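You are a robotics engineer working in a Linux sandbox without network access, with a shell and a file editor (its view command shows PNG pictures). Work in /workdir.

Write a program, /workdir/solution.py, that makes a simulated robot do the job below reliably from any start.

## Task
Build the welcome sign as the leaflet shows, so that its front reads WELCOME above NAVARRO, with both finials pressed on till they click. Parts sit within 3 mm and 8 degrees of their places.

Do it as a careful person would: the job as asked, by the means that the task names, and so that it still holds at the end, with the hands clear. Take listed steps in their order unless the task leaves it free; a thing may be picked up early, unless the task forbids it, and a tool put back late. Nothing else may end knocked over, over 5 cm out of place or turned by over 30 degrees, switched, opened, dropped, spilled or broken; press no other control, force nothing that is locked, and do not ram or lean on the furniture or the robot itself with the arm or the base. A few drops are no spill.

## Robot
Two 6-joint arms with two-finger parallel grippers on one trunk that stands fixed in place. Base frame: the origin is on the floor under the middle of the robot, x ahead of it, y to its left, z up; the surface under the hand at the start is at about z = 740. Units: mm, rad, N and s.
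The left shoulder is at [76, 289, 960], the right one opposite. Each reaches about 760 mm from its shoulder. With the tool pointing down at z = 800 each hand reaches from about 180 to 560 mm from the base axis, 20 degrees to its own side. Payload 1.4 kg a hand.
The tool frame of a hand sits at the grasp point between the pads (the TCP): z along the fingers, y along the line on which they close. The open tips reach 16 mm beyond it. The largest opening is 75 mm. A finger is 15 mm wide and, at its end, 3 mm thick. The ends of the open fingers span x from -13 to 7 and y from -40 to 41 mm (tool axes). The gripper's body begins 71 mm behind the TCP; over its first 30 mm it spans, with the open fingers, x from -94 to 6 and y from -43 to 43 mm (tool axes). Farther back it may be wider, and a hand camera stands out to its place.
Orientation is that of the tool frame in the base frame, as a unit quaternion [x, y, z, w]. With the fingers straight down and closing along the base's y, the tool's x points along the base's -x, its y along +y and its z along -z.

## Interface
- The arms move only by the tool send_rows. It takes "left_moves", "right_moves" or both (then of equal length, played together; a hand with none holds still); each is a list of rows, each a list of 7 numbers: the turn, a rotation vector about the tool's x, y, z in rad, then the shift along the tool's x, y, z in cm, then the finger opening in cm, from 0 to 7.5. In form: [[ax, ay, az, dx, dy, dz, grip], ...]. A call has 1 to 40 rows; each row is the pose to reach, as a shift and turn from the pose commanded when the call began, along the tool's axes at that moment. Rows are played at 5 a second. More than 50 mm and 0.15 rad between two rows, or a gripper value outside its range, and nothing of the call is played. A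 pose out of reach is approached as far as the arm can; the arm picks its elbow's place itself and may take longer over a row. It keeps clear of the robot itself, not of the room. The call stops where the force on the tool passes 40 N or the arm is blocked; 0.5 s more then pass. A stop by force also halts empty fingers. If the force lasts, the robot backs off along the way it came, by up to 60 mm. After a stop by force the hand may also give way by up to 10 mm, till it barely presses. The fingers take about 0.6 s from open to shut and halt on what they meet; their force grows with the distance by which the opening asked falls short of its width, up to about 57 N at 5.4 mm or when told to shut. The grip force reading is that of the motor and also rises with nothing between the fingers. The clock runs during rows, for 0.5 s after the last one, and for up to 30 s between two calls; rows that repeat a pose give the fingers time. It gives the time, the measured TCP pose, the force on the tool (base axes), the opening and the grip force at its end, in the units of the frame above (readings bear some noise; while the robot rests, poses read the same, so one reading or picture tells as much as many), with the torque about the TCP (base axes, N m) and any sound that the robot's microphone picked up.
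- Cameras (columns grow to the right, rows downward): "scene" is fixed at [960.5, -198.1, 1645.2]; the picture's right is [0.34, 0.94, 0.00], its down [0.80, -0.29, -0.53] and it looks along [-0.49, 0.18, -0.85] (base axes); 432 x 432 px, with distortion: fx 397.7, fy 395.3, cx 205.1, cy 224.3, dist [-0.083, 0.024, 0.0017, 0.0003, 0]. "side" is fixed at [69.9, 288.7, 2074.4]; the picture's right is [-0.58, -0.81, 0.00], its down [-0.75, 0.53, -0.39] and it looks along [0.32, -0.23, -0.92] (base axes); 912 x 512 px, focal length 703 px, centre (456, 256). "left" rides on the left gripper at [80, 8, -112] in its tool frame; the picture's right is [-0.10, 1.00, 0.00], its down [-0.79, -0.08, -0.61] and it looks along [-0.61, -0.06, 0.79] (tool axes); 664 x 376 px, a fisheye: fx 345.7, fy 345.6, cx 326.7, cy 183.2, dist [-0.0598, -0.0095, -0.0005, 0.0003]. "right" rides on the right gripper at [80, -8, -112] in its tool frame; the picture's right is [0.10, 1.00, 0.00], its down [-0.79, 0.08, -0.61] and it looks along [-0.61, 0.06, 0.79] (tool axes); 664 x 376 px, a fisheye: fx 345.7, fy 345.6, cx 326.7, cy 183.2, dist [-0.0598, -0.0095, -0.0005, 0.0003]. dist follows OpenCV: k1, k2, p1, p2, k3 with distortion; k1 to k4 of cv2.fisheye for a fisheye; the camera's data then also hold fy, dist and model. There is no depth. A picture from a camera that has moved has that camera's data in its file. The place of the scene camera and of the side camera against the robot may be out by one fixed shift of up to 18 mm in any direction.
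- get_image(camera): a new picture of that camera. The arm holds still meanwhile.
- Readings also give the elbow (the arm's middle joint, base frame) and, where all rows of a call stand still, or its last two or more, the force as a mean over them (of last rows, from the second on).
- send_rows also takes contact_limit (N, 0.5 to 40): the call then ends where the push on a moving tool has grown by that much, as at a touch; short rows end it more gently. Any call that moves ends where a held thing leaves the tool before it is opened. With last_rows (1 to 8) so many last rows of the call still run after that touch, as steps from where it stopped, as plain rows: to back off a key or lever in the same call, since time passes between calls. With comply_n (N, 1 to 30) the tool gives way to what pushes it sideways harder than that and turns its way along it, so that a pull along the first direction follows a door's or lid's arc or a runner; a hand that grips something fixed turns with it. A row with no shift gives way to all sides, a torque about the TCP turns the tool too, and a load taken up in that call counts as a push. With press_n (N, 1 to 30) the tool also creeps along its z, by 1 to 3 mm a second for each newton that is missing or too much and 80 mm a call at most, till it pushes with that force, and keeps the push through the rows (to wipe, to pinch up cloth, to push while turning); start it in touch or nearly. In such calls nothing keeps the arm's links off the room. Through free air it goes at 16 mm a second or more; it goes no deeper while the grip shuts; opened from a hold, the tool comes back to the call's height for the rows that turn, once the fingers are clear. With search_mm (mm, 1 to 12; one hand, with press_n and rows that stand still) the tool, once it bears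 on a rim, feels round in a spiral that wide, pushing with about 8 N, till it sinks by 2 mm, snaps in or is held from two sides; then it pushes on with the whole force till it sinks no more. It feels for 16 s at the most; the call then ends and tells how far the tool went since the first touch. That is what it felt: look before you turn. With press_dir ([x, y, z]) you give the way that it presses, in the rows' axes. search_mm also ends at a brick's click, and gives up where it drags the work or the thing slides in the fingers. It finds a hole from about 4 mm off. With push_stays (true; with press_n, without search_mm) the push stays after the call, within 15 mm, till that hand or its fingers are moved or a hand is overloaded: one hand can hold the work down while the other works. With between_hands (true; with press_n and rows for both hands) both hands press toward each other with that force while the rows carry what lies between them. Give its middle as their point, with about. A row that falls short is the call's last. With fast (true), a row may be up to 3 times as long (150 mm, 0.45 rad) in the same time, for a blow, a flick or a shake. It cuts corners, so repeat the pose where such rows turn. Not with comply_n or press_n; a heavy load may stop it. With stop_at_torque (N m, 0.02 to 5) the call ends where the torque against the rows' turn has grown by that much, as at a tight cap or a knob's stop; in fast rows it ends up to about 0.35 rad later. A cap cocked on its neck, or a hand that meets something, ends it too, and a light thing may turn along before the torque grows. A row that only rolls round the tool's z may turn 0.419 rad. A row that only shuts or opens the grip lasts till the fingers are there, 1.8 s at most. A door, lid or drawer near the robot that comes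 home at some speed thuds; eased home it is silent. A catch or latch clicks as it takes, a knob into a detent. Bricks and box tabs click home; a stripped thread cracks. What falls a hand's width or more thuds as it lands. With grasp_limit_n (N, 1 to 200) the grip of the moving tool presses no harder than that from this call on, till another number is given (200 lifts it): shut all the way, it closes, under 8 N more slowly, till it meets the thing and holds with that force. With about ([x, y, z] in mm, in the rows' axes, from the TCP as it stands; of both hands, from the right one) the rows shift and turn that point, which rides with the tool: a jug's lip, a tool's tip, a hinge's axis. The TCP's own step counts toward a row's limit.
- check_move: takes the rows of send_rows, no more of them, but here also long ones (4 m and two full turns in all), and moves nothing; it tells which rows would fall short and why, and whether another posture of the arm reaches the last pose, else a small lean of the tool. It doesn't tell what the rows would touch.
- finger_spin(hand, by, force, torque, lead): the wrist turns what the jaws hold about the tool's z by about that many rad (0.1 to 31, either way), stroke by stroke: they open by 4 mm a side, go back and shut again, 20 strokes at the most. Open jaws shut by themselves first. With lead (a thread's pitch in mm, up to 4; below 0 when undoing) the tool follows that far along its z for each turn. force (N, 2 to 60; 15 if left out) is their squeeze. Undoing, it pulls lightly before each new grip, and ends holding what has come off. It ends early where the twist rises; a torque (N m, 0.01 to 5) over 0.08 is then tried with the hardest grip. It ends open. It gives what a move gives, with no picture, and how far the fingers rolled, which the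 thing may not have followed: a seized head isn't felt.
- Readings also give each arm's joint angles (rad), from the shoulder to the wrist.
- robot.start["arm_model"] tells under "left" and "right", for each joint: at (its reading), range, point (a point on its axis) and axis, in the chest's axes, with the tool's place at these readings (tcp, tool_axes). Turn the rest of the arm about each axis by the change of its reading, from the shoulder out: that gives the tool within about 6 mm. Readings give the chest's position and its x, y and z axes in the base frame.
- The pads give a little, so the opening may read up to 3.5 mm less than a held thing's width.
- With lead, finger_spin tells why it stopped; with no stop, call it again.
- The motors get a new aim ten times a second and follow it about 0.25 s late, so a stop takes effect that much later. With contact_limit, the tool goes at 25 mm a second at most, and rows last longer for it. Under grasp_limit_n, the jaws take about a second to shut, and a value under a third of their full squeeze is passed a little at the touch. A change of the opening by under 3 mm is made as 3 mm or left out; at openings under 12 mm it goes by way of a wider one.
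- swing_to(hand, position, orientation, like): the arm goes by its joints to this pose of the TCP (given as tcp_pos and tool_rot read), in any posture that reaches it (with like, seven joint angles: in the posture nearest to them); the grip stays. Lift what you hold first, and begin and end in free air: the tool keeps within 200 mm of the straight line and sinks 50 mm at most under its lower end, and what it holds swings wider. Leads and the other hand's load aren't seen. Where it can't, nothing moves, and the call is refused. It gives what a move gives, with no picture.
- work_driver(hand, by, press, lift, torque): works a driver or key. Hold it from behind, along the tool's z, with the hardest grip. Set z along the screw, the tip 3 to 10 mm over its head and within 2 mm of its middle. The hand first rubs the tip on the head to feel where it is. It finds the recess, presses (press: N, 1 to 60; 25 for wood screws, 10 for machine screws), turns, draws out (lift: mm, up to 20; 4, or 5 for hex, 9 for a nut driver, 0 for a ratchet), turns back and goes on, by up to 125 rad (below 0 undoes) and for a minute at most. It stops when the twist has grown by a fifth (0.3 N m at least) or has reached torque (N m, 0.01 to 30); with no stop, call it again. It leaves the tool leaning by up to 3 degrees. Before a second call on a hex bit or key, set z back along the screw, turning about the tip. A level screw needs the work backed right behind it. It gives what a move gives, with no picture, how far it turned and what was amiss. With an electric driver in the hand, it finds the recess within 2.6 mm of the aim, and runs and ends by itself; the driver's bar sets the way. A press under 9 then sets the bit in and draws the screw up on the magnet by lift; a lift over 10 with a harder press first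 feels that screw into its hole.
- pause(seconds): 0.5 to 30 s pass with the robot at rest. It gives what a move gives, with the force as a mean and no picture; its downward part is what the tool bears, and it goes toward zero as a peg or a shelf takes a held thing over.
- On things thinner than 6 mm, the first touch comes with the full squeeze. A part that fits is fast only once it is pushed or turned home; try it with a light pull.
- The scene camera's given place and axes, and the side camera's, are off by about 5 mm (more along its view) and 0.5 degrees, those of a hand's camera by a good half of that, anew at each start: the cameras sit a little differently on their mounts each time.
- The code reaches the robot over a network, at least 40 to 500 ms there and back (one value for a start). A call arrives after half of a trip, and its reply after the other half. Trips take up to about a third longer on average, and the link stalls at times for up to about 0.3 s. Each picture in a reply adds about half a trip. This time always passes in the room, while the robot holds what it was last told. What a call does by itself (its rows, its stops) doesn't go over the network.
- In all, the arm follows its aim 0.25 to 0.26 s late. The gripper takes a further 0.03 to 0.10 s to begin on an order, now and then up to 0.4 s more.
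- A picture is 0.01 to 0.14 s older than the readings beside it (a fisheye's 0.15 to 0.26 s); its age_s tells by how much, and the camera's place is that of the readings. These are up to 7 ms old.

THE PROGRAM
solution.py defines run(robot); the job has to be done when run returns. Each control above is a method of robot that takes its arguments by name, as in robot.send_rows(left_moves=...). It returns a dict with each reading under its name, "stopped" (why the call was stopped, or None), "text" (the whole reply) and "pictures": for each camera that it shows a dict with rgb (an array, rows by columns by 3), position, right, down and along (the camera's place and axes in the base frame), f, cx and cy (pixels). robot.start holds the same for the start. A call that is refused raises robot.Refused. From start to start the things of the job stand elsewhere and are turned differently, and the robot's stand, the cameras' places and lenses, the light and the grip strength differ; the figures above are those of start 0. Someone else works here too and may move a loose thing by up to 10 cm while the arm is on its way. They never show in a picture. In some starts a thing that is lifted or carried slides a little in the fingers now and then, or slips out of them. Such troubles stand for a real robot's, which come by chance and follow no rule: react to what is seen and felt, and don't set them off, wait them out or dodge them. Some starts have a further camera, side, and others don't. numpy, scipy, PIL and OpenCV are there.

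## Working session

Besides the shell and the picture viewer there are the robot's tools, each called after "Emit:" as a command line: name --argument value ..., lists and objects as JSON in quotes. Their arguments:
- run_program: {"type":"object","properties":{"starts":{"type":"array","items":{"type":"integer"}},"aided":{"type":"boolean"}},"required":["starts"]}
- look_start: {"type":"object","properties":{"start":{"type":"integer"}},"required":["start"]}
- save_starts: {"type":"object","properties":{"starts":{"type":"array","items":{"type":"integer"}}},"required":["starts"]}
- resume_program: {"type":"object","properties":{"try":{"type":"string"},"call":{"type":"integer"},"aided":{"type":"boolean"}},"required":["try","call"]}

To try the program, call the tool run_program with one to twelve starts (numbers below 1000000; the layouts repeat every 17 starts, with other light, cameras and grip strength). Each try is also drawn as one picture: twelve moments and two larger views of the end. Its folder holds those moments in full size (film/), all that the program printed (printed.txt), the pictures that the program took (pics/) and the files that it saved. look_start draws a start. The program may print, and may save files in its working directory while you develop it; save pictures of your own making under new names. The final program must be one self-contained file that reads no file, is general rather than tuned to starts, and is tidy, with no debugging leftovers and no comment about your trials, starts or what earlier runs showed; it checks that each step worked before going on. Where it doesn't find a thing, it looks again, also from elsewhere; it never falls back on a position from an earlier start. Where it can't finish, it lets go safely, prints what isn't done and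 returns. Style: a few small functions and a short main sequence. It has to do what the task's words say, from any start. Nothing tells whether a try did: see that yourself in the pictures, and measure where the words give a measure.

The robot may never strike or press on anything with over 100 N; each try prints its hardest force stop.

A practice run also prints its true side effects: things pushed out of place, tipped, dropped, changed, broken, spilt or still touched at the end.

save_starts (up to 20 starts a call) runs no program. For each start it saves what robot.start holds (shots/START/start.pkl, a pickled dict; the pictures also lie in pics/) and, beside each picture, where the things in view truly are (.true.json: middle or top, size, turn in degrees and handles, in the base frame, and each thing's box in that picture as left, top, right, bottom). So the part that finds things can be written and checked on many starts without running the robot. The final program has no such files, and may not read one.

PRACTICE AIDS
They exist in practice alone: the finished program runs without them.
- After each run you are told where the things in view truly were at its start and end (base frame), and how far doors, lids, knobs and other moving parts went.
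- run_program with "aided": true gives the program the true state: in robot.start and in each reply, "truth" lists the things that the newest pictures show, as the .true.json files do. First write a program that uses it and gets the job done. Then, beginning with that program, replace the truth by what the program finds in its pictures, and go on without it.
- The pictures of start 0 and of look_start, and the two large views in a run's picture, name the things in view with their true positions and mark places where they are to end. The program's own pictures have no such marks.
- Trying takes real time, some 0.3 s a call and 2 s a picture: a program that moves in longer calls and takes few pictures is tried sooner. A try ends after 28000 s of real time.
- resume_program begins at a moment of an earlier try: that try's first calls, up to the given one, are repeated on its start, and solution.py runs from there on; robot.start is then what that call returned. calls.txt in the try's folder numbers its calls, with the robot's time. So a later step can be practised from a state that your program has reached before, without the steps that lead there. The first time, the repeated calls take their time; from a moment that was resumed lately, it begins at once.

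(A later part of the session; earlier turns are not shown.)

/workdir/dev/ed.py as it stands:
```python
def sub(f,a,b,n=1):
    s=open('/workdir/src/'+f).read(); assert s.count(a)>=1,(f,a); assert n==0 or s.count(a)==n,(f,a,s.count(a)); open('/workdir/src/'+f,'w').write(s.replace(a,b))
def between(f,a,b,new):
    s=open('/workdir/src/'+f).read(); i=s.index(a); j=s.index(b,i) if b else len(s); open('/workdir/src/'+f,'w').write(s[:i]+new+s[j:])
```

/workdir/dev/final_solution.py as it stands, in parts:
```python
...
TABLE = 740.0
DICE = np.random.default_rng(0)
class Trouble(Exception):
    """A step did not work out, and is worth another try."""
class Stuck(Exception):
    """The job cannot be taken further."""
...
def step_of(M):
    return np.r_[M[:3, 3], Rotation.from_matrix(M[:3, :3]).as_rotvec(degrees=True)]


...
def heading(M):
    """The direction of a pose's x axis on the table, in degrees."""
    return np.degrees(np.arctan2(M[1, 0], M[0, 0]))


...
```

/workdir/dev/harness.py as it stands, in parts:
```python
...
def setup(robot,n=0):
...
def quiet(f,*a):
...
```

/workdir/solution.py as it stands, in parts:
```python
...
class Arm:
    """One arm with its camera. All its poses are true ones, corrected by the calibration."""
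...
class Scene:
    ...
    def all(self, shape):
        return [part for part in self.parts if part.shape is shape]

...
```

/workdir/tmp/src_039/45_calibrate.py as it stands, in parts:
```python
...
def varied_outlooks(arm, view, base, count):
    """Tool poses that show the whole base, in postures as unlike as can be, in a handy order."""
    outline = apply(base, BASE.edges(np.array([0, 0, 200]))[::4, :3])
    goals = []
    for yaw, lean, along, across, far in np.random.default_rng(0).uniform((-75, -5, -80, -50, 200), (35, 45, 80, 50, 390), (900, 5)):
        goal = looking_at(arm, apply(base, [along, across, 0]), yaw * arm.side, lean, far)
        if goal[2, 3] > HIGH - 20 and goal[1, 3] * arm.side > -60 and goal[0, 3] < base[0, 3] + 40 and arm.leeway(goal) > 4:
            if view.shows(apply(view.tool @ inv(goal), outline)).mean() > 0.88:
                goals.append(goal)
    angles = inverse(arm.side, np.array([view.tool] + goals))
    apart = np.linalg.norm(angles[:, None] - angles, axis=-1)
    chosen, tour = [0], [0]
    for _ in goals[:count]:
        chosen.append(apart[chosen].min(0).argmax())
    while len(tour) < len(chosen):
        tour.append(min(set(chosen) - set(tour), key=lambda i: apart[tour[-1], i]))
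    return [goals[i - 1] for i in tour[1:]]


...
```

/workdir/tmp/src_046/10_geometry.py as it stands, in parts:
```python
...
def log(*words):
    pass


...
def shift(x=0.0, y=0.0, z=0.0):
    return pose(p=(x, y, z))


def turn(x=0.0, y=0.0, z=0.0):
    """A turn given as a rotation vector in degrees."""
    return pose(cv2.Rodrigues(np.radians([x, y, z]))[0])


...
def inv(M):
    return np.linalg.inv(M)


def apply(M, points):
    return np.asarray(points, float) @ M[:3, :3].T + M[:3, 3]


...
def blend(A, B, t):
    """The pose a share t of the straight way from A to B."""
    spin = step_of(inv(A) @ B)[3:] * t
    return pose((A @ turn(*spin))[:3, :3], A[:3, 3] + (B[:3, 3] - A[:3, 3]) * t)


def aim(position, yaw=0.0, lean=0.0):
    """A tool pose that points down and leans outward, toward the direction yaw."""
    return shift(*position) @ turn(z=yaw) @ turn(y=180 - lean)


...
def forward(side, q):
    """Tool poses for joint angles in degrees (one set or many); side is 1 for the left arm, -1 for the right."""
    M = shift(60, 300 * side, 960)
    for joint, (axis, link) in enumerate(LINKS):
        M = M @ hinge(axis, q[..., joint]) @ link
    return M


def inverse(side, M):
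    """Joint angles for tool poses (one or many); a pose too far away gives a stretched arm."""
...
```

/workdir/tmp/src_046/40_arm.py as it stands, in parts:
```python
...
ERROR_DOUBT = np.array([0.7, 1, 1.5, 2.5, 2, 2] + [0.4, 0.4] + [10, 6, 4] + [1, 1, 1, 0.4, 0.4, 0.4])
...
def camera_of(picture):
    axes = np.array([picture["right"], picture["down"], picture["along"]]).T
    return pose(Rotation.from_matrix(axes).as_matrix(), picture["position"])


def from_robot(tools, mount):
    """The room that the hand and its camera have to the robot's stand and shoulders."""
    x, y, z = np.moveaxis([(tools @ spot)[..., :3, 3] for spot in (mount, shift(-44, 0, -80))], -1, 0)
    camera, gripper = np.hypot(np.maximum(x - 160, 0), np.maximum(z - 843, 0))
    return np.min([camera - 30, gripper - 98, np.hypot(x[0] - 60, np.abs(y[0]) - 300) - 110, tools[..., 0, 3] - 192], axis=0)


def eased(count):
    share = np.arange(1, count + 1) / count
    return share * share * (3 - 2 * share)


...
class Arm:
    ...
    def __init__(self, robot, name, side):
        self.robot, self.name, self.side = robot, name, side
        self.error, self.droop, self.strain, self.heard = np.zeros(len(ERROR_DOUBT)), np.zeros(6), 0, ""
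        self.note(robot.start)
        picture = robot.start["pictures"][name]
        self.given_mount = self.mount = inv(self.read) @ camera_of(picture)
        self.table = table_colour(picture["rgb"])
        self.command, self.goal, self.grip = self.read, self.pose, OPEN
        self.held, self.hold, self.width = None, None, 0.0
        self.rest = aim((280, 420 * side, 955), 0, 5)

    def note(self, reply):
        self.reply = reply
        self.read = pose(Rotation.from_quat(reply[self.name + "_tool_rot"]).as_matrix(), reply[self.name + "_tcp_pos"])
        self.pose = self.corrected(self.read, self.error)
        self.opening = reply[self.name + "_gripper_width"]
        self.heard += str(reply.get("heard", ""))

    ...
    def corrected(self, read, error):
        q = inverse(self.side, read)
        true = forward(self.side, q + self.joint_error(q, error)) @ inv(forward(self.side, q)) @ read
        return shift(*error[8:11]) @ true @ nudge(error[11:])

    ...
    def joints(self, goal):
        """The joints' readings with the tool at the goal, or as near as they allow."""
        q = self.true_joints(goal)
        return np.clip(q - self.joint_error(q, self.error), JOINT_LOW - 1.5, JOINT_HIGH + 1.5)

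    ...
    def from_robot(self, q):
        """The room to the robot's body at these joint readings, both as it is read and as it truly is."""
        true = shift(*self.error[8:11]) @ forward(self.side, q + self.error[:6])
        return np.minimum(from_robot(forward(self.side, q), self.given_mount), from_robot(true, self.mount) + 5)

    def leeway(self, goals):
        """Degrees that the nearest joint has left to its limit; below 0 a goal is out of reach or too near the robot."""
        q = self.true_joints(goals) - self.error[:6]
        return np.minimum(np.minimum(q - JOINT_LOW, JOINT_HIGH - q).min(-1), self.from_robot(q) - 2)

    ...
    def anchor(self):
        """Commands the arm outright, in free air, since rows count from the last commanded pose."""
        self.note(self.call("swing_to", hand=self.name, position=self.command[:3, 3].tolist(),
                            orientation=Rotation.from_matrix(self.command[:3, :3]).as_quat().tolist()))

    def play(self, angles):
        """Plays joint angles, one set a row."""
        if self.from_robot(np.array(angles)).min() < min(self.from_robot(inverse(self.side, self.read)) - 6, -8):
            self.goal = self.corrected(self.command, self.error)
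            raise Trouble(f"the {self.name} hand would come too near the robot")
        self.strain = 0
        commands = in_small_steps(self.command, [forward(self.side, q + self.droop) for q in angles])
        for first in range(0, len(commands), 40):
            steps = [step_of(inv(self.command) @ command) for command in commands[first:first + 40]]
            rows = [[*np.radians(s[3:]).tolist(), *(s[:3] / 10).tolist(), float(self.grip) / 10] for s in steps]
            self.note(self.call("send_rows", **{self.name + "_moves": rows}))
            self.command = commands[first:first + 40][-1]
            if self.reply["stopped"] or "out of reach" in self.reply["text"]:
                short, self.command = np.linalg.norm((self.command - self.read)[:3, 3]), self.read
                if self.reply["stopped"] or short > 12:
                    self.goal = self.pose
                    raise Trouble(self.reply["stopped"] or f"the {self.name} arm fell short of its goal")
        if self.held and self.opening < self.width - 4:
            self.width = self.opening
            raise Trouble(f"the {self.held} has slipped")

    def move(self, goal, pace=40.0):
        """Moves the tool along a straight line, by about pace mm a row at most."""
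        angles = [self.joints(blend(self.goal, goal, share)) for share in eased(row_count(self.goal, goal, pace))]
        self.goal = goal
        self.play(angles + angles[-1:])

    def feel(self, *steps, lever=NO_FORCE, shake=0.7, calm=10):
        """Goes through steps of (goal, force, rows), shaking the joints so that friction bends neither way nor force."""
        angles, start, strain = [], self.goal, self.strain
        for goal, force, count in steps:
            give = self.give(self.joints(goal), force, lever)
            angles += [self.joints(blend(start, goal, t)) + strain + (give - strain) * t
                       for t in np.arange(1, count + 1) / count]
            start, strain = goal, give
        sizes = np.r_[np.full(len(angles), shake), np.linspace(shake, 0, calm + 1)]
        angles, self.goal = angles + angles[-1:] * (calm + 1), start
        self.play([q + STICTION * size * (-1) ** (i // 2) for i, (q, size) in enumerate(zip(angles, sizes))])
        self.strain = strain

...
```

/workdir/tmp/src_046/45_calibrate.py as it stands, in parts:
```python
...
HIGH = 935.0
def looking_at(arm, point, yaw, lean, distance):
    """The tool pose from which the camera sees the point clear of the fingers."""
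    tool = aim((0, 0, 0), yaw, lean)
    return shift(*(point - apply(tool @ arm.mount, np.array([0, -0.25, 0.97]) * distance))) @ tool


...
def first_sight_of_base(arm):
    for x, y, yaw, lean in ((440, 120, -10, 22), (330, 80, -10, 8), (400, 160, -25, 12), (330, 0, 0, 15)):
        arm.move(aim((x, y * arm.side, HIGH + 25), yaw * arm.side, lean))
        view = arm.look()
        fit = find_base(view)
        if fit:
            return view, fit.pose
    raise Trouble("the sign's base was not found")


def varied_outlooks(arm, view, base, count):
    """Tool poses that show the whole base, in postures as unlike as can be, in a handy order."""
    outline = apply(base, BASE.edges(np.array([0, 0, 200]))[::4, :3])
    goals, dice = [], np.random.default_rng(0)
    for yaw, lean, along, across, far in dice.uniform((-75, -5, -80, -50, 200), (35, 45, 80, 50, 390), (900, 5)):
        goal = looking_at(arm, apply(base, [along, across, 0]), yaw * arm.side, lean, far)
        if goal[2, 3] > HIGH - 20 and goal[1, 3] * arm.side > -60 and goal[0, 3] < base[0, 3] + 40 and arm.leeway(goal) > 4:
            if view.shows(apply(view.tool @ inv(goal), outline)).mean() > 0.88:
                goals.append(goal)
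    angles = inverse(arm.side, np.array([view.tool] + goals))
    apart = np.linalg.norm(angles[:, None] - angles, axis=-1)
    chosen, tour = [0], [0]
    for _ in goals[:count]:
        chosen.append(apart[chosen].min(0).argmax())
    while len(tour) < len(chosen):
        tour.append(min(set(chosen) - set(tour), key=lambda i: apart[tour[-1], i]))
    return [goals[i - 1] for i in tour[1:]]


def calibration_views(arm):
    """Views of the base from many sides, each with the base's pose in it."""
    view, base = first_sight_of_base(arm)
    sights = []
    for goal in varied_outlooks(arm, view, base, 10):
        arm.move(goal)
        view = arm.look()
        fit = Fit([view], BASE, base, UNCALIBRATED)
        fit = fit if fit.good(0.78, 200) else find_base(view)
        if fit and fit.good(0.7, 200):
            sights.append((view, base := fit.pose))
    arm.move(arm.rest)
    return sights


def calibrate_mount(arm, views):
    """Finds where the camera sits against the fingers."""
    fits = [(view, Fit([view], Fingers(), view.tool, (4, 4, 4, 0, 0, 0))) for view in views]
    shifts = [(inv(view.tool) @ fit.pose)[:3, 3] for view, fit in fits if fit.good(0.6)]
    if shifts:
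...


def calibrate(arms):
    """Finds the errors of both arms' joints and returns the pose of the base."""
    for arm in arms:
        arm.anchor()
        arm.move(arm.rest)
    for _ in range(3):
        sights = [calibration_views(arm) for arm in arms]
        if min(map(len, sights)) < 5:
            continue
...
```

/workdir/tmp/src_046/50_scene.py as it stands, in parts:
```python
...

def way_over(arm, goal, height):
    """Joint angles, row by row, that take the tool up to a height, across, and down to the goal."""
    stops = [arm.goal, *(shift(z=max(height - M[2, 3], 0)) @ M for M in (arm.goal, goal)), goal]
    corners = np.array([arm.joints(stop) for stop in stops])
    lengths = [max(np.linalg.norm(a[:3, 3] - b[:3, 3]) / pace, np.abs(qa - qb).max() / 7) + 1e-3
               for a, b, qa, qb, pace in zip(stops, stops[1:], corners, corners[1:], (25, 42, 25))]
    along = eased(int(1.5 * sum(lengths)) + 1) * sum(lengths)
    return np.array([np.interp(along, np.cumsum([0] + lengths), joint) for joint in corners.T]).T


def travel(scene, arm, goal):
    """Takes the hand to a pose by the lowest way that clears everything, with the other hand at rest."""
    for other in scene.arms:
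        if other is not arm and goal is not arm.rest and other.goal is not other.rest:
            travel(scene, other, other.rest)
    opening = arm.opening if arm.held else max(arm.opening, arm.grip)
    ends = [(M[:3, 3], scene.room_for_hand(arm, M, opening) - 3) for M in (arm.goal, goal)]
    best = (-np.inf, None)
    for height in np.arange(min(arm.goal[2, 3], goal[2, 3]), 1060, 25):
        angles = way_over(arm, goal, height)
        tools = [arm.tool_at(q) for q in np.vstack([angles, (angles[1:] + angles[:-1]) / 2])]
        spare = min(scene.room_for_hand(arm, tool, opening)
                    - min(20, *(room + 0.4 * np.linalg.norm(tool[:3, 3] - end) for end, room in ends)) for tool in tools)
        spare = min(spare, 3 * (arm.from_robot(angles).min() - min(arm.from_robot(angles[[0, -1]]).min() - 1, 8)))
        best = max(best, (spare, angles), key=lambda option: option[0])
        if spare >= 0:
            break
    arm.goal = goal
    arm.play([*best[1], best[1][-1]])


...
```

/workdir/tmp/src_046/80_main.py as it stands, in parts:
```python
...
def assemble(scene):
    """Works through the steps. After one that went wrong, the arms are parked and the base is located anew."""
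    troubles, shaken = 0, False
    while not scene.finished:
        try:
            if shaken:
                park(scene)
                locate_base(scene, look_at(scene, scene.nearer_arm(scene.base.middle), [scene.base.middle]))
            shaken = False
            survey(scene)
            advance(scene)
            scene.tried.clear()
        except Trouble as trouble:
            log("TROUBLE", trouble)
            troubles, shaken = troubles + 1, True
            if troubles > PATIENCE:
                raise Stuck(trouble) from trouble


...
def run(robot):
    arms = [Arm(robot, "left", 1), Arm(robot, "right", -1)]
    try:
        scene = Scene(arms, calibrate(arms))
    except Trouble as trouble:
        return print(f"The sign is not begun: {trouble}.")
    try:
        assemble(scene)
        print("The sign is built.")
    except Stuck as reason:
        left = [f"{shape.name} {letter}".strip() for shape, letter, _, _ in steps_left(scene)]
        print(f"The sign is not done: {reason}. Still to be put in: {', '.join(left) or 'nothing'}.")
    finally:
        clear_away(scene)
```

```bash
cd /workdir; cat src/60_plan.py | sed -n 45,260p; ls runs/046_start106/pics
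```

```text
    BASE: [slot_pinch(-ROW_Y, lean) for lean in range(25, 51, 5)]}


def hover_over(shape, where, tool):
    """The pose short of a grip from which the camera sees the part, with the fingers clear above it."""
    back = tool @ shift(z=-15)
    tips = apply(back, [FINGERTIP, (-11, 0, 16)])[:, 2].min()
    return shift(z=max(apply(where, shape.points)[:, 2].max() + 14 - tips, 15)) @ back


def clears_table(arm, tools, opening):
    """Which of the tool poses point downward, with the hand and its camera above the table."""
    corners = np.vstack([hand_corners(opening), apply(arm.mount, CAMERA_CORNERS)])
    return (tools[..., 2, 2] < -0.2) & ((tools[..., 2, :3] @ corners.T).min(-1) + tools[..., 2, 3] > TABLE)


def free_places(scene, part, keep_clear=()):
    """Poses on the table where the part would rest with room around it."""
    shape, rail = part.shape, part.shape is RAIL
    free = np.uint8((scene.from_edge > (8 if rail else 25)) & (scene.from_leaflet > 20))
    for other in [*scene.others(part), *keep_clear]:
        outline = (apply(other.pose, other.shape.points)[:, :2] - [MAP_X[0], MAP_Y[0]]) / CELL
        cv2.fillConvexPoly(free, cv2.convexHull(np.int32(outline.round())), 0)
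    room = depth_in(free > 0)
    lying = [turn(x=86), turn(x=-86)] if shape is FINIAL else [FORWARD, BACKWARD] + [SIDEWAYS, inv(SIDEWAYS)] * (shape is BLOCK)
    facings = [np.eye(4)] + lying * bool(tilt(part.pose) > 45)
    spine = np.c_[np.linspace(-160, 160, 17) * rail, np.zeros((17, 2))]
    x, y, yaw = DICE.uniform((230, -480, -np.pi), (620, 480, np.pi), (40000 if rail else 8000, 3)).T
    if rail:  # there is mostly a strip of room in front of the base
        x[::10], y[::10], _ = apply(scene.base.pose, DICE.uniform((-120, -220, 0), (120, -80, 0), (4000, 3))).T
        yaw[::10] = np.radians(DICE.normal(heading(scene.base.pose), 5, 4000))
    along = np.stack([x[:, None] + spine[:, 0] * np.cos(yaw)[:, None], y[:, None] + spine[:, 0] * np.sin(yaw)[:, None]], -1)
    roomy = np.flatnonzero(on_map(room, along).min(1) > (27 if rail else 42 if len(facings) == 1 else 70))
    return [shift(x[i], y[i], TABLE) @ turn(z=np.degrees(yaw[i])) @ resting(shape, facings[i % len(facings)])
            for i in roomy[:1600 * min(len(facings), 3) // len(shape.turns)]]


class Route:
    """The cheapest chain of grips that takes a part to its target, by way of places on the table.

    Without a target, any of the places will do. arm, hold, start and end tell the first move.
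    """

    def __init__(self, scene, part, target=None, places=(), tolls=0.0):
        self.scene, self.part, self.aimed = scene, part, target is not None
        self.poses = np.array([part.pose, *places] + [target] * self.aimed)[:, None] @ part.shape.turns
        self.options = list(itertools.product(scene.arms, HOLDS[part.shape]))
        self.tolls = np.zeros(len(self.poses))
        self.tolls[1:1 + len(places)] = tolls
        self.costs = np.stack([self.reach_costs(arm, hold) for arm, hold in self.options], -1)
        self.total, checked = np.inf, set()
        while len(checked) < 1000:
            total, chain = self.cheapest()
            if total == np.inf:
                return
            if checked.issuperset(chain):
                self.total, self.arrives = total, len(chain) == 2
                self.arm, self.hold = self.options[chain[0][2]]
                self.start, self.end = (self.poses[entry[:2]] for entry in chain[:2])
                return
            for entry in set(chain) - checked:
                checked.add(entry)
                self.costs[entry] += self.room_cost(*entry)
            self.costs[tuple(zip(*checked))] -= 0.03  # in time, what is known to work wins over what might

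    def __bool__(self):
        return bool(self.total < np.inf)

    def reach_costs(self, arm, hold):
        """What this arm and hold cost at each pose, going by the joints and the table alone."""
        tools = self.poses @ hold.grip
        costs = np.full(tools.shape[:2], np.inf, np.float32)
        usable = clears_table(arm, tools, hold.opening)
        if self.aimed:  # the sign's ends are too far off for the other hand to work at
            near = self.part.shape in (BLOCK, RAIL, BASE) or arm is self.scene.nearer_arm(self.poses[-1, 0, :3, 3])
            usable[-1] &= hold.final and near
        leeway = arm.leeway(tools[usable])
        cost = hold.cost + 3 * self.scene.tried.count((arm, hold))
        costs[usable] = np.where(leeway > 1, cost + 5 * ramp(leeway, 22, 1) ** 2, np.inf)
        return costs

    def room_cost(self, place, variant, option):
        (arm, hold), where = self.options[option], self.poses[place, variant]
        tool = where @ hold.grip
        hover = hover_over(self.part.shape, where, tool)
        if self.aimed and place == len(self.poses) - 1:
            clear = self.scene.room_for_hand(arm, tool, hold.width, [self.part, self.scene.base, *self.scene.all(RAIL)]) > -3
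            return 0 if clear and arm.leeway(np.array([tool, shift(z=20) @ tool])).min() > 8 else np.inf
        room = min(self.scene.room_for_hand(arm, blend(tool, hover, t), hold.opening, [self.part]) for t in (0, 0.5, 1))
        if room <= 2 or arm.leeway(hover) <= -3:
            return np.inf
        return (6 * ramp(room, 12, 2) + 14 * ramp(self.scene.room_for_body(arm, tool, self.part), 26, 4)
                + 25 * ramp(self.scene.hidden(arm, hover, self.part, where), 0.6, 0.9))

    def cheapest(self):
        """The cost of the cheapest way, and the (place, variant, option) of each pick and each put on it."""
        costs = self.costs.min(1)
        totals, trail, chains = np.r_[0, np.full(len(costs) - 1, np.inf)], [], []
        for _ in range(6 if self.aimed and len(costs) > 2 else 1):
            picks = totals[:, None] + costs
            puts = picks.min(0) + costs + 15 + self.tolls[:, None]
            trail.append((picks.argmin(0), puts.argmin(1)))
            totals = np.r_[np.inf, puts.min(1)[1:]]
            place, chain = len(costs) - 1 if self.aimed else totals.argmin(), []
            total = totals[place]
            for sources, options in trail[::-1]:
                option = options[place]
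                chain = [(p, self.costs[p, :, option].argmin(), option) for p in (sources[option], place)] + chain
                place = sources[option]
            chains.append((total, chain))
        return min(chains, key=lambda found: found[0])


def route_to(scene, parts, target):
    """The first of these parts that can go straight to the target with ease, else the cheapest way of any."""
    for part in parts:
        route = Route(scene, part, target)
        if route.total < 36:
            return route
    routes = []
    for part in parts:
        places = free_places(scene, part)
        routes.append(Route(scene, part, target, places, [np.linalg.norm(p[:2, 3] - part.middle[:2]) / 200 for p in places]))
    return min(routes, key=lambda route: route.total)


def route_aside(scene, part, keep_clear):
    """The way to a handy free place that is clear of these parts."""
    places = free_places(scene, part, keep_clear)
    handy = np.array([350, 0] if part.shape is RAIL else [420, np.sign(part.middle[1]) * 330])
    tolls = [np.linalg.norm(p[:2, 3] - handy) / 40 + np.abs(np.cos(np.radians(heading(p)))) * 4 for p in places]
    return Route(scene, part, None, places, tolls)


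def room_to_set_down(scene, arm, where):
    """The least of the joints' leeway and the hand's room, with the held part at this pose."""
    tool = where @ inv(arm.held.local)
    return min(arm.leeway(tool), scene.room_for_hand(arm, tool, arm.opening + 14))


def place_for_held(scene, arm):
    """The nearest free place where the hand can set its part down: as it is held or, failing that, as it was taken."""
    part = arm.held
    for part.local in (part.local, inv(arm.hold.grip)):
        places = (np.array(free_places(scene, part))[:, None] @ part.shape.turns).reshape(-1, 4, 4)
        tools = places @ inv(part.local)
        far = np.linalg.norm(places[:, :2, 3] - part.middle[:2], axis=1) + 200 * ramp(arm.leeway(tools), 25, 3)
        usable = np.flatnonzero(clears_table(arm, tools, arm.opening + 14) & (arm.leeway(tools) > 3))
        for room, i in itertools.product((25, 3), usable[np.argsort(far[usable])[:300]]):
            if scene.room_for_body(arm, tools[i], part) > room and room_to_set_down(scene, arm, places[i]) > 3:
                if scene.hidden(arm, hover_over(part.shape, places[i], tools[i]), part, places[i]) < 0.3:
                    return places[i]
    raise Trouble(f"there is no place to put the {part} down")


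def base_move(scene):
    """Where to draw the base so that both hands reach all of it, and the poses it passes; None if it lies well."""
    start, best = scene.base.pose, (np.inf, None)
    fixed = scene.all(HOLDER) + scene.all(POST)
    goals = [shift(x, y, TABLE + 26) @ turn(z=yaw)
             for x in range(440, 530, 20) for y in range(-60, 101, 20) for yaw in (-100, -90, -80)]
    for goal in [start] + goals:
        cost = max(goal[0, 3] - 450, 0) * 1.5 + abs(goal[1, 3]) * 0.4 + abs(heading(goal) + 90) + 55 * (goal is not start)
        if cost < best[0] and on_map(scene.from_edge, apply(goal, BASE.points)).min() > 20:
            passed = [Part(BASE, blend(start, goal, share)) for share in np.linspace(0.1, 1, 8)] if goal is not start else []
            cost += sum(1000 if part in fixed else 25 for part in in_the_way(scene, passed))
            best = min(best, (cost, passed), key=lambda option: option[0])
    return best[1]


def gap_between(part, other):
    return distances(apply(part.pose, part.shape.points), other).min()


def in_the_way(scene, passed):
    """The parts that the base would come too near in these poses."""
    return [part for part in scene.others(scene.base)
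            if any(gap_between(part, ghost) < min(7, gap_between(part, scene.base) - 1) for ghost in passed)]
000_left.json
000_left.png
000_right.json
000_right.png
000_scene.json
000_scene.png
000_side.json
000_side.png
007_left.json
007_left.png
010_left.json
010_left.png
012_left.json
012_left.png
015_left.json
015_left.png
017_left.json
017_left.png
019_left.json
019_left.png
022_left.json
022_left.png
024_left.json
024_left.png
026_left.json
026_left.png
029_left.json
029_left.png
032_left.json
032_left.png
```

```bash
cd /workdir/dev; cat > t74.py <<'E'
from harness import *
sign.log=lambda *a:None
n,scene=pickle.load(open('/workdir/runs/045_start89/s0080.pkl','rb')) if glob.glob('/workdir/runs/045_start89/s0080.pkl') else pickle.load(open(sorted(glob.glob('/workdir/runs/045_start89/s*.pkl'))[0],'rb'))
arm=copy.copy(scene.arms[0]); arm.error=arm.error*0
fs=sorted(glob.glob('/workdir/runs/046_start106/pics/*_left.json'))
p=json.load(open(fs[0])); print(len(fs))
for f in fs[1:]:
    t=camera_of(json.load(open(f)))@inv(arm.given_mount)
    line=np.array([arm.joints(blend(t,arm.rest,s)) for s in eased(20)])
    jl=np.linspace(arm.joints(t),arm.joints(arm.rest),20)
    print(t[:3,3].round(),inverse(1,t).round(),'room',arm.from_robot(arm.joints(t)).round(),'line to rest',arm.from_robot(line).min().round(),'joint way',arm.from_robot(jl).min().round())
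E
python3 t74.py
```

```text
12
[438. 121. 960.] [-26.  22.  83.  54.   6. -15.] room 196.0 line to rest 63.0 joint way 73.0
[302. -52. 920.] [-55.  36.  70.  65.   5. -29.] room 110.0 line to rest 27.0 joint way 73.0
[352. -12. 944.] [-43.  41.  56.  81.   2. -56.] room 160.0 line to rest 41.0 joint way 73.0
[243.  43. 975.] [-55.   6.  98.  66.  12. -51.] room 51.0 line to rest 2.0 joint way 51.0
[243. -46. 918.] [-70.  15. 105.  40.  30. -54.] room 51.0 line to rest -5.0 joint way 51.0
[223.  86. 919.] [-60. -15. 133.  36.  21. -37.] room 31.0 line to rest -24.0 joint way 31.0
[298.  98. 923.] [-41.  -0. 118.  40.   2.  -4.] room 86.0 line to rest 24.0 joint way 72.0
[304. 179. 924.] [-20. -14. 131.  38. -20.  37.] room 80.0 line to rest 48.0 joint way 73.0
[409. 214. 951.] [ -9.  13.  96.  59. -23.  62.] room 214.0 line to rest 73.0 joint way 73.0
[381. 120. 954.] [-32.  25.  79.  72.  -3.  38.] room 189.0 line to rest 69.0 joint way 73.0
[210.  -3. 946.] [-70.  15.  95.  72.  28. -95.] room 18.0 line to rest -10.0 joint way 18.0
```

```bash
cd /workdir/dev; cat > t75.py <<'E'
from harness import *
sign.log=lambda *a:None
n,scene=pickle.load(open(sorted(glob.glob('/workdir/runs/045_start89/s*.pkl'))[0],'rb'))
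rng=np.random.default_rng(0)
for arm in scene.arms:
    arm=copy.copy(arm)
    # calibration outlooks
    G=[]
    while len(G)<1500:
        base=shift(rng.uniform(400,640),rng.uniform(-100,130),766)@turn(z=rng.uniform(-110,-70))
        yaw,lean,along,across,far=rng.uniform((-75,-5,-80,-50,200),(35,45,80,50,390))
        goal=looking_at(arm,apply(base,[along,across,0]),yaw*arm.side,lean,far)
        if goal[2,3]>HIGH-20 and goal[1,3]*arm.side>-60 and goal[0,3]<base[0,3]+40 and arm.leeway(goal)>4: G.append(goal)
    def test(pairs,label):
        bad=[0,0]; low=[]; worst=[]
        for a,b in pairs:
            qa,qb=arm.joints(a),arm.joints(b); lim=min(arm.from_robot(qa)-6,-8)
            line=np.array([arm.joints(blend(a,b,s)) for s in np.linspace(0,1,12)]); jl=np.linspace(qa,qb,12)
            r=[arm.from_robot(x).min() for x in (line,jl)]
            for i in (0,1): bad[i]+=r[i]<lim
            worst.append(r[1]); low.append(forward(arm.side,jl)[:,2,3].min()-min(forward(arm.side,jl[[0,-1]])[:,2,3]))
        print(arm.name,label,len(pairs),'refused line/joint',bad,'least room',np.min(worst).round(),'sinks',np.percentile(low,[0,1,10]).round())
    test([(g,arm.rest) for g in G],'to rest'); test(list(zip(G,G[1:])),'between')
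    # any working pose
    W=[]
    while len(W)<1500:
        g=aim((rng.uniform(190,650),rng.uniform(-250,550)*arm.side,rng.uniform(750,960)),rng.uniform(-130,130),rng.uniform(-25,60))
        if arm.leeway(g)>1: W.append(g)
    for label,pairs in (('work to rest',[(g,arm.rest) for g in W]),('rest to work',[(arm.rest,g) for g in W]),('work to work',list(zip(W,W[1:])))):
        bad=[]
        for a,b in pairs:
            arm.goal=a; lim=min(arm.from_robot(arm.joints(a))-6,-8)
            r=max(arm.from_robot(way_over(arm,b,h)).min() for h in np.arange(max(a[2,3],b[2,3])+30,1060,50))
            if r<lim: bad.append((a[:3,3].round(),b[:3,3].round(),round(r)))
        print(arm.name,label,len(bad),bad[:4])
E
time python3 t75.py
```

```text
left to rest 1500 refused line/joint [np.int64(12), np.int64(0)] least room 8.0 sinks [-3. -1.  0.]
left between 1499 refused line/joint [np.int64(0), np.int64(0)] least room 8.0 sinks [-6. -2.  0.]
left work to rest 0 []
left rest to work 0 []
left work to work 4 [(array([236., 456., 861.]), array([266., 210., 919.]), -9), (array([225., 265., 921.]), array([233., 212., 936.]), -40), (array([226., 388., 947.]), array([317., 363., 886.]), -16), (array([273., 197., 869.]), array([243., 343., 957.]), -9)]
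right to rest 1500 refused line/joint [np.int64(27), np.int64(0)] least room 5.0 sinks [-3. -2.  0.]
right between 1499 refused line/joint [np.int64(0), np.int64(0)] least room 8.0 sinks [-6. -3.  0.]
right work to rest 2 [(array([ 200., -375.,  926.]), array([ 280., -420.,  955.]), -16), (array([ 211., -317.,  957.]), array([ 280., -420.,  955.]), -9)]
right rest to work 2 [(array([ 280., -420.,  955.]), array([ 200., -375.,  926.]), -16), (array([ 280., -420.,  955.]), array([ 211., -317.,  957.]), -9)]
right work to work 3 [(array([ 356., -311.,  827.]), array([ 226., -251.,  877.]), -13), (array([ 241., -153.,  831.]), array([ 231., -272.,  863.]), -19), (array([ 279., -524.,  807.]), array([ 211., -317.,  957.]), -15)]
real	0m47.091s
user	0m46.004s
sys	0m0.081s
```

```bash
cd /workdir/dev; grep -n "DICE =" ../src/*.py; grep -n "class Trouble" -A8 ../src/*.py; python3 - <<'E'
from ed import *
sub('40_arm.py','''        self.rest = aim((280, 420 * side, 955), 0, 5)
''','''        self.rest, self.ahead = aim((280, 420 * side, 955), 0, 5), aim((420, 300 * side, 965), 0, 15)
''')
sub('40_arm.py','''    def leeway(self, goals):''','''    def too_near(self, angles):
        """Whether a way, given as joint angles, takes the hand nearer to the robot than it may come."""
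        return self.from_robot(np.array(angles)).min() < min(self.from_robot(inverse(self.side, self.read)) - 6, -8)

    def leeway(self, goals):''')
sub('40_arm.py','''        if self.from_robot(np.array(angles)).min() < min(self.from_robot(inverse(self.side, self.read)) - 6, -8):
''','''        if self.too_near(angles):
''')
sub('40_arm.py','''    def feel(self, *steps''','''    def way_over(self, goal, height):
        """Joint angles, row by row, that take the tool up to a height, across, and down to the goal."""
        stops = [self.goal, *(shift(z=max(height - M[2, 3], 0)) @ M for M in (self.goal, goal)), goal]
        corners = np.array([self.joints(stop) for stop in stops])
        lengths = [max(np.linalg.norm(a[:3, 3] - b[:3, 3]) / pace, np.abs(qa - qb).max() / 7) + 1e-3
                   for a, b, qa, qb, pace in zip(stops, stops[1:], corners, corners[1:], (25, 42, 25))]
        along = eased(int(1.5 * sum(lengths)) + 1) * sum(lengths)
        return np.array([np.interp(along, np.cumsum([0] + lengths), joint) for joint in corners.T]).T

    def swing(self, goal, height=0):
        """Moves the tool across with all joints turning evenly, at a height or as low as its ends lie."""
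        angles, self.goal = self.way_over(goal, height), goal
        self.play([*angles, angles[-1]])

    def feel(self, *steps''')
between('50_scene.py','def way_over','def travel','')
sub('50_scene.py','''    best = (-np.inf, None)
    for height in np.arange(min(arm.goal[2, 3], goal[2, 3]), 1060, 25):
        angles = way_over(arm, goal, height)
''','''    spares = {}
    for height in np.arange(min(arm.goal[2, 3], goal[2, 3]), 1060, 25):
        angles = arm.way_over(goal, height)
''')
sub('50_scene.py','''        spare = min(spare, 3 * (arm.from_robot(angles).min() - min(arm.from_robot(angles[[0, -1]]).min() - 1, 8)))
        best = max(best, (spare, angles), key=lambda option: option[0])
        if spare >= 0:
            break
    arm.goal = goal
    arm.play([*best[1], best[1][-1]])
''','''        spares[height] = min(spare, 3 * (arm.from_robot(angles).min() - min(arm.from_robot(angles[[0, -1]]).min() - 1, 8)))
        if spares[height] >= 0:
            break
    height = max(spares, key=spares.get)
    if arm.too_near(arm.way_over(goal, height)) and goal is not arm.ahead and arm.goal is not arm.ahead:
        travel(scene, arm, arm.ahead)
        travel(scene, arm, goal)
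    else:
        arm.swing(goal, height)
''')
sub('45_calibrate.py','arm.move(aim((x, y * arm.side','arm.swing(aim((x, y * arm.side')
sub('45_calibrate.py','''    goals, dice = [], np.random.default_rng(0)
    for yaw, lean, along, across, far in dice.uniform(''','''    goals = []
    for yaw, lean, along, across, far in DICE.uniform(''')
sub('45_calibrate.py','''        arm.move(goal)
''','''        arm.swing(goal)
''')
sub('45_calibrate.py','''    arm.move(arm.rest)
    return sights
''','''    arm.swing(arm.rest)
    if len(sights) < 5:
        raise Trouble("too few views show the sign's base")
    return sights
''')
between('45_calibrate.py','def calibrate(arms)',None,'''def calibrate_joints(arms, sights):
    """Finds the errors of both arms' joints that make all their views agree, and returns the pose of the base."""
    first, doubt = sights[0][0][1], np.r_[ERROR_DOUBT, ERROR_DOUBT]

    def base_at(x):
        return shift(x[-3], x[-2], TABLE + 26) @ turn(z=x[-1])

    def misfits(x):
        return np.array([step_of(inv(base_at(x) @ inv(base) @ view.camera @ inv(arm.mount)) @ arm.corrected(view.read, error))
                         for arm, seen, error in zip(arms, sights, np.split(x[:-3], 2)) for view, base in seen])

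    x = np.r_[0 * doubt, first[:2, 3], heading(first)]
    for loss in ("linear", "soft_l1"):
        x = least_squares(lambda x: np.r_[(misfits(x) / [1, 1, 1, 0.2, 0.2, 0.2]).ravel(), x[:-3] / doubt],
                          x, loss=loss, f_scale=1.5, x_scale=np.r_[doubt, 3, 3, 1], max_nfev=8).x
    log("calibration", len(sights[0]), len(sights[1]), np.median(np.abs(misfits(x)), 0), np.abs(misfits(x)).max(0), x[:6], x[17:23])
    if np.percentile(np.linalg.norm(misfits(x)[:, :3], axis=1), 80) > 3:
        raise Trouble("the views of the sign's base do not agree")
    for arm, error in zip(arms, np.split(x[:-3], 2)):
        arm.error = error
        arm.note(arm.reply)
        arm.goal = arm.corrected(arm.command, error)
    return base_at(x)


def calibrate(arms):
    """Calibrates both arms on the base, with other views each time that it fails, and returns the pose of the base."""
    for _ in range(5):
        try:
            for arm in arms:
                arm.anchor()
                arm.swing(arm.rest)
            sights = [calibration_views(arm) for arm in arms]
            for arm, seen in zip(arms, sights):
                calibrate_mount(arm, [view for view, _ in seen])
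            return calibrate_joints(arms, sights)
        except Trouble as trouble:
            reason = trouble
    raise Stuck(reason)
''')
sub('80_main.py','''    except Trouble as trouble:
        return print(f"The sign is not begun: {trouble}.")''','''    except Stuck as reason:
        return print(f"The sign is not begun: {reason}.")''')
E
./build.sh; python3 unused.py; grep -n "way_over" final_solution.py; grep -n "TROUBLE" ../src/*.py
```

```text
../src/10_geometry.py:20:DICE = np.random.default_rng(0)
../src/10_geometry.py:23:class Trouble(Exception):
../src/10_geometry.py-24-    """A step did not work out, and is worth another try."""
../src/10_geometry.py-25-
../src/10_geometry.py-26-
../src/10_geometry.py-27-class Stuck(Exception):
../src/10_geometry.py-28-    """The job cannot be taken further."""
../src/10_geometry.py-29-
../src/10_geometry.py-30-
../src/10_geometry.py-31-def log(*words):
def run
arg edges eye
128 2060
[(35, '__init__'), (26, 'advance'), (25, 'survey'), (22, 'travel'), (22, 'take'), (22, 'calibrate_joints'), (21, 'search'), (21, 'put_down'), (21, 'find_again'), (21, '__init__')]
947:    def way_over(self, goal, height):
958:        angles, self.goal = self.way_over(goal, height), goal
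1299:        angles = arm.way_over(goal, height)
1307:    if arm.too_near(arm.way_over(goal, height)) and goal is not arm.ahead and arm.goal is not arm.ahead:
../src/80_main.py:120:            log("TROUBLE", trouble)
```

```bash
cd /workdir/dev; python3 - <<'E'
from ed import *
sub('45_calibrate.py','''            reason = trouble
''','''            log("TROUBLE", trouble)
            reason = trouble
''')
E
./build.sh; cat > t76.py <<'E'
from harness import *
sign.log=lambda *a:None
n,scene=pickle.load(open(sorted(glob.glob('/workdir/runs/045_start89/s*.pkl'))[0],'rb'))
rng=np.random.default_rng(1)
for arm in scene.arms:
    arm.ahead=aim((420,300*arm.side,965),0,15); print(arm.leeway(arm.ahead))
    W=[]
    while len(W)<2500:
        g=aim((rng.uniform(190,330),rng.uniform(100,550)*arm.side,rng.uniform(750,960)),rng.uniform(-130,130),rng.uniform(-25,60))
        if arm.leeway(g)>1: W.append(g)
    def refused(a,b):
        arm.goal=a; arm.read=forward(arm.side,arm.joints(a))
        return all(arm.too_near(arm.way_over(b,h)) for h in np.arange(max(a[2,3],b[2,3])+30,1060,50))
    bad=[g for g in W if refused(g,arm.rest)]
    print(arm.name,'refused to rest',len(bad),'also by the detour',sum(refused(g,arm.ahead) for g in bad),refused(arm.ahead,arm.rest))
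E
python3 t76.py; cat > cal.py <<'E'
import sys; sys.path.insert(0,'/workdir/dev')
from harness import *
def go(w):
    arms=[Arm(w,'left',1),Arm(w,'right',-1)]; base=calibrate(arms); sign.log('base',base)
def run(robot):
    quiet(go,setup(robot))
E
cp cal.py ../solution.py
```

```text
22.516283811669858
left refused to rest 2 also by the detour 0 False
27.356105502126724
right refused to rest 14 also by the detour 0 False
```

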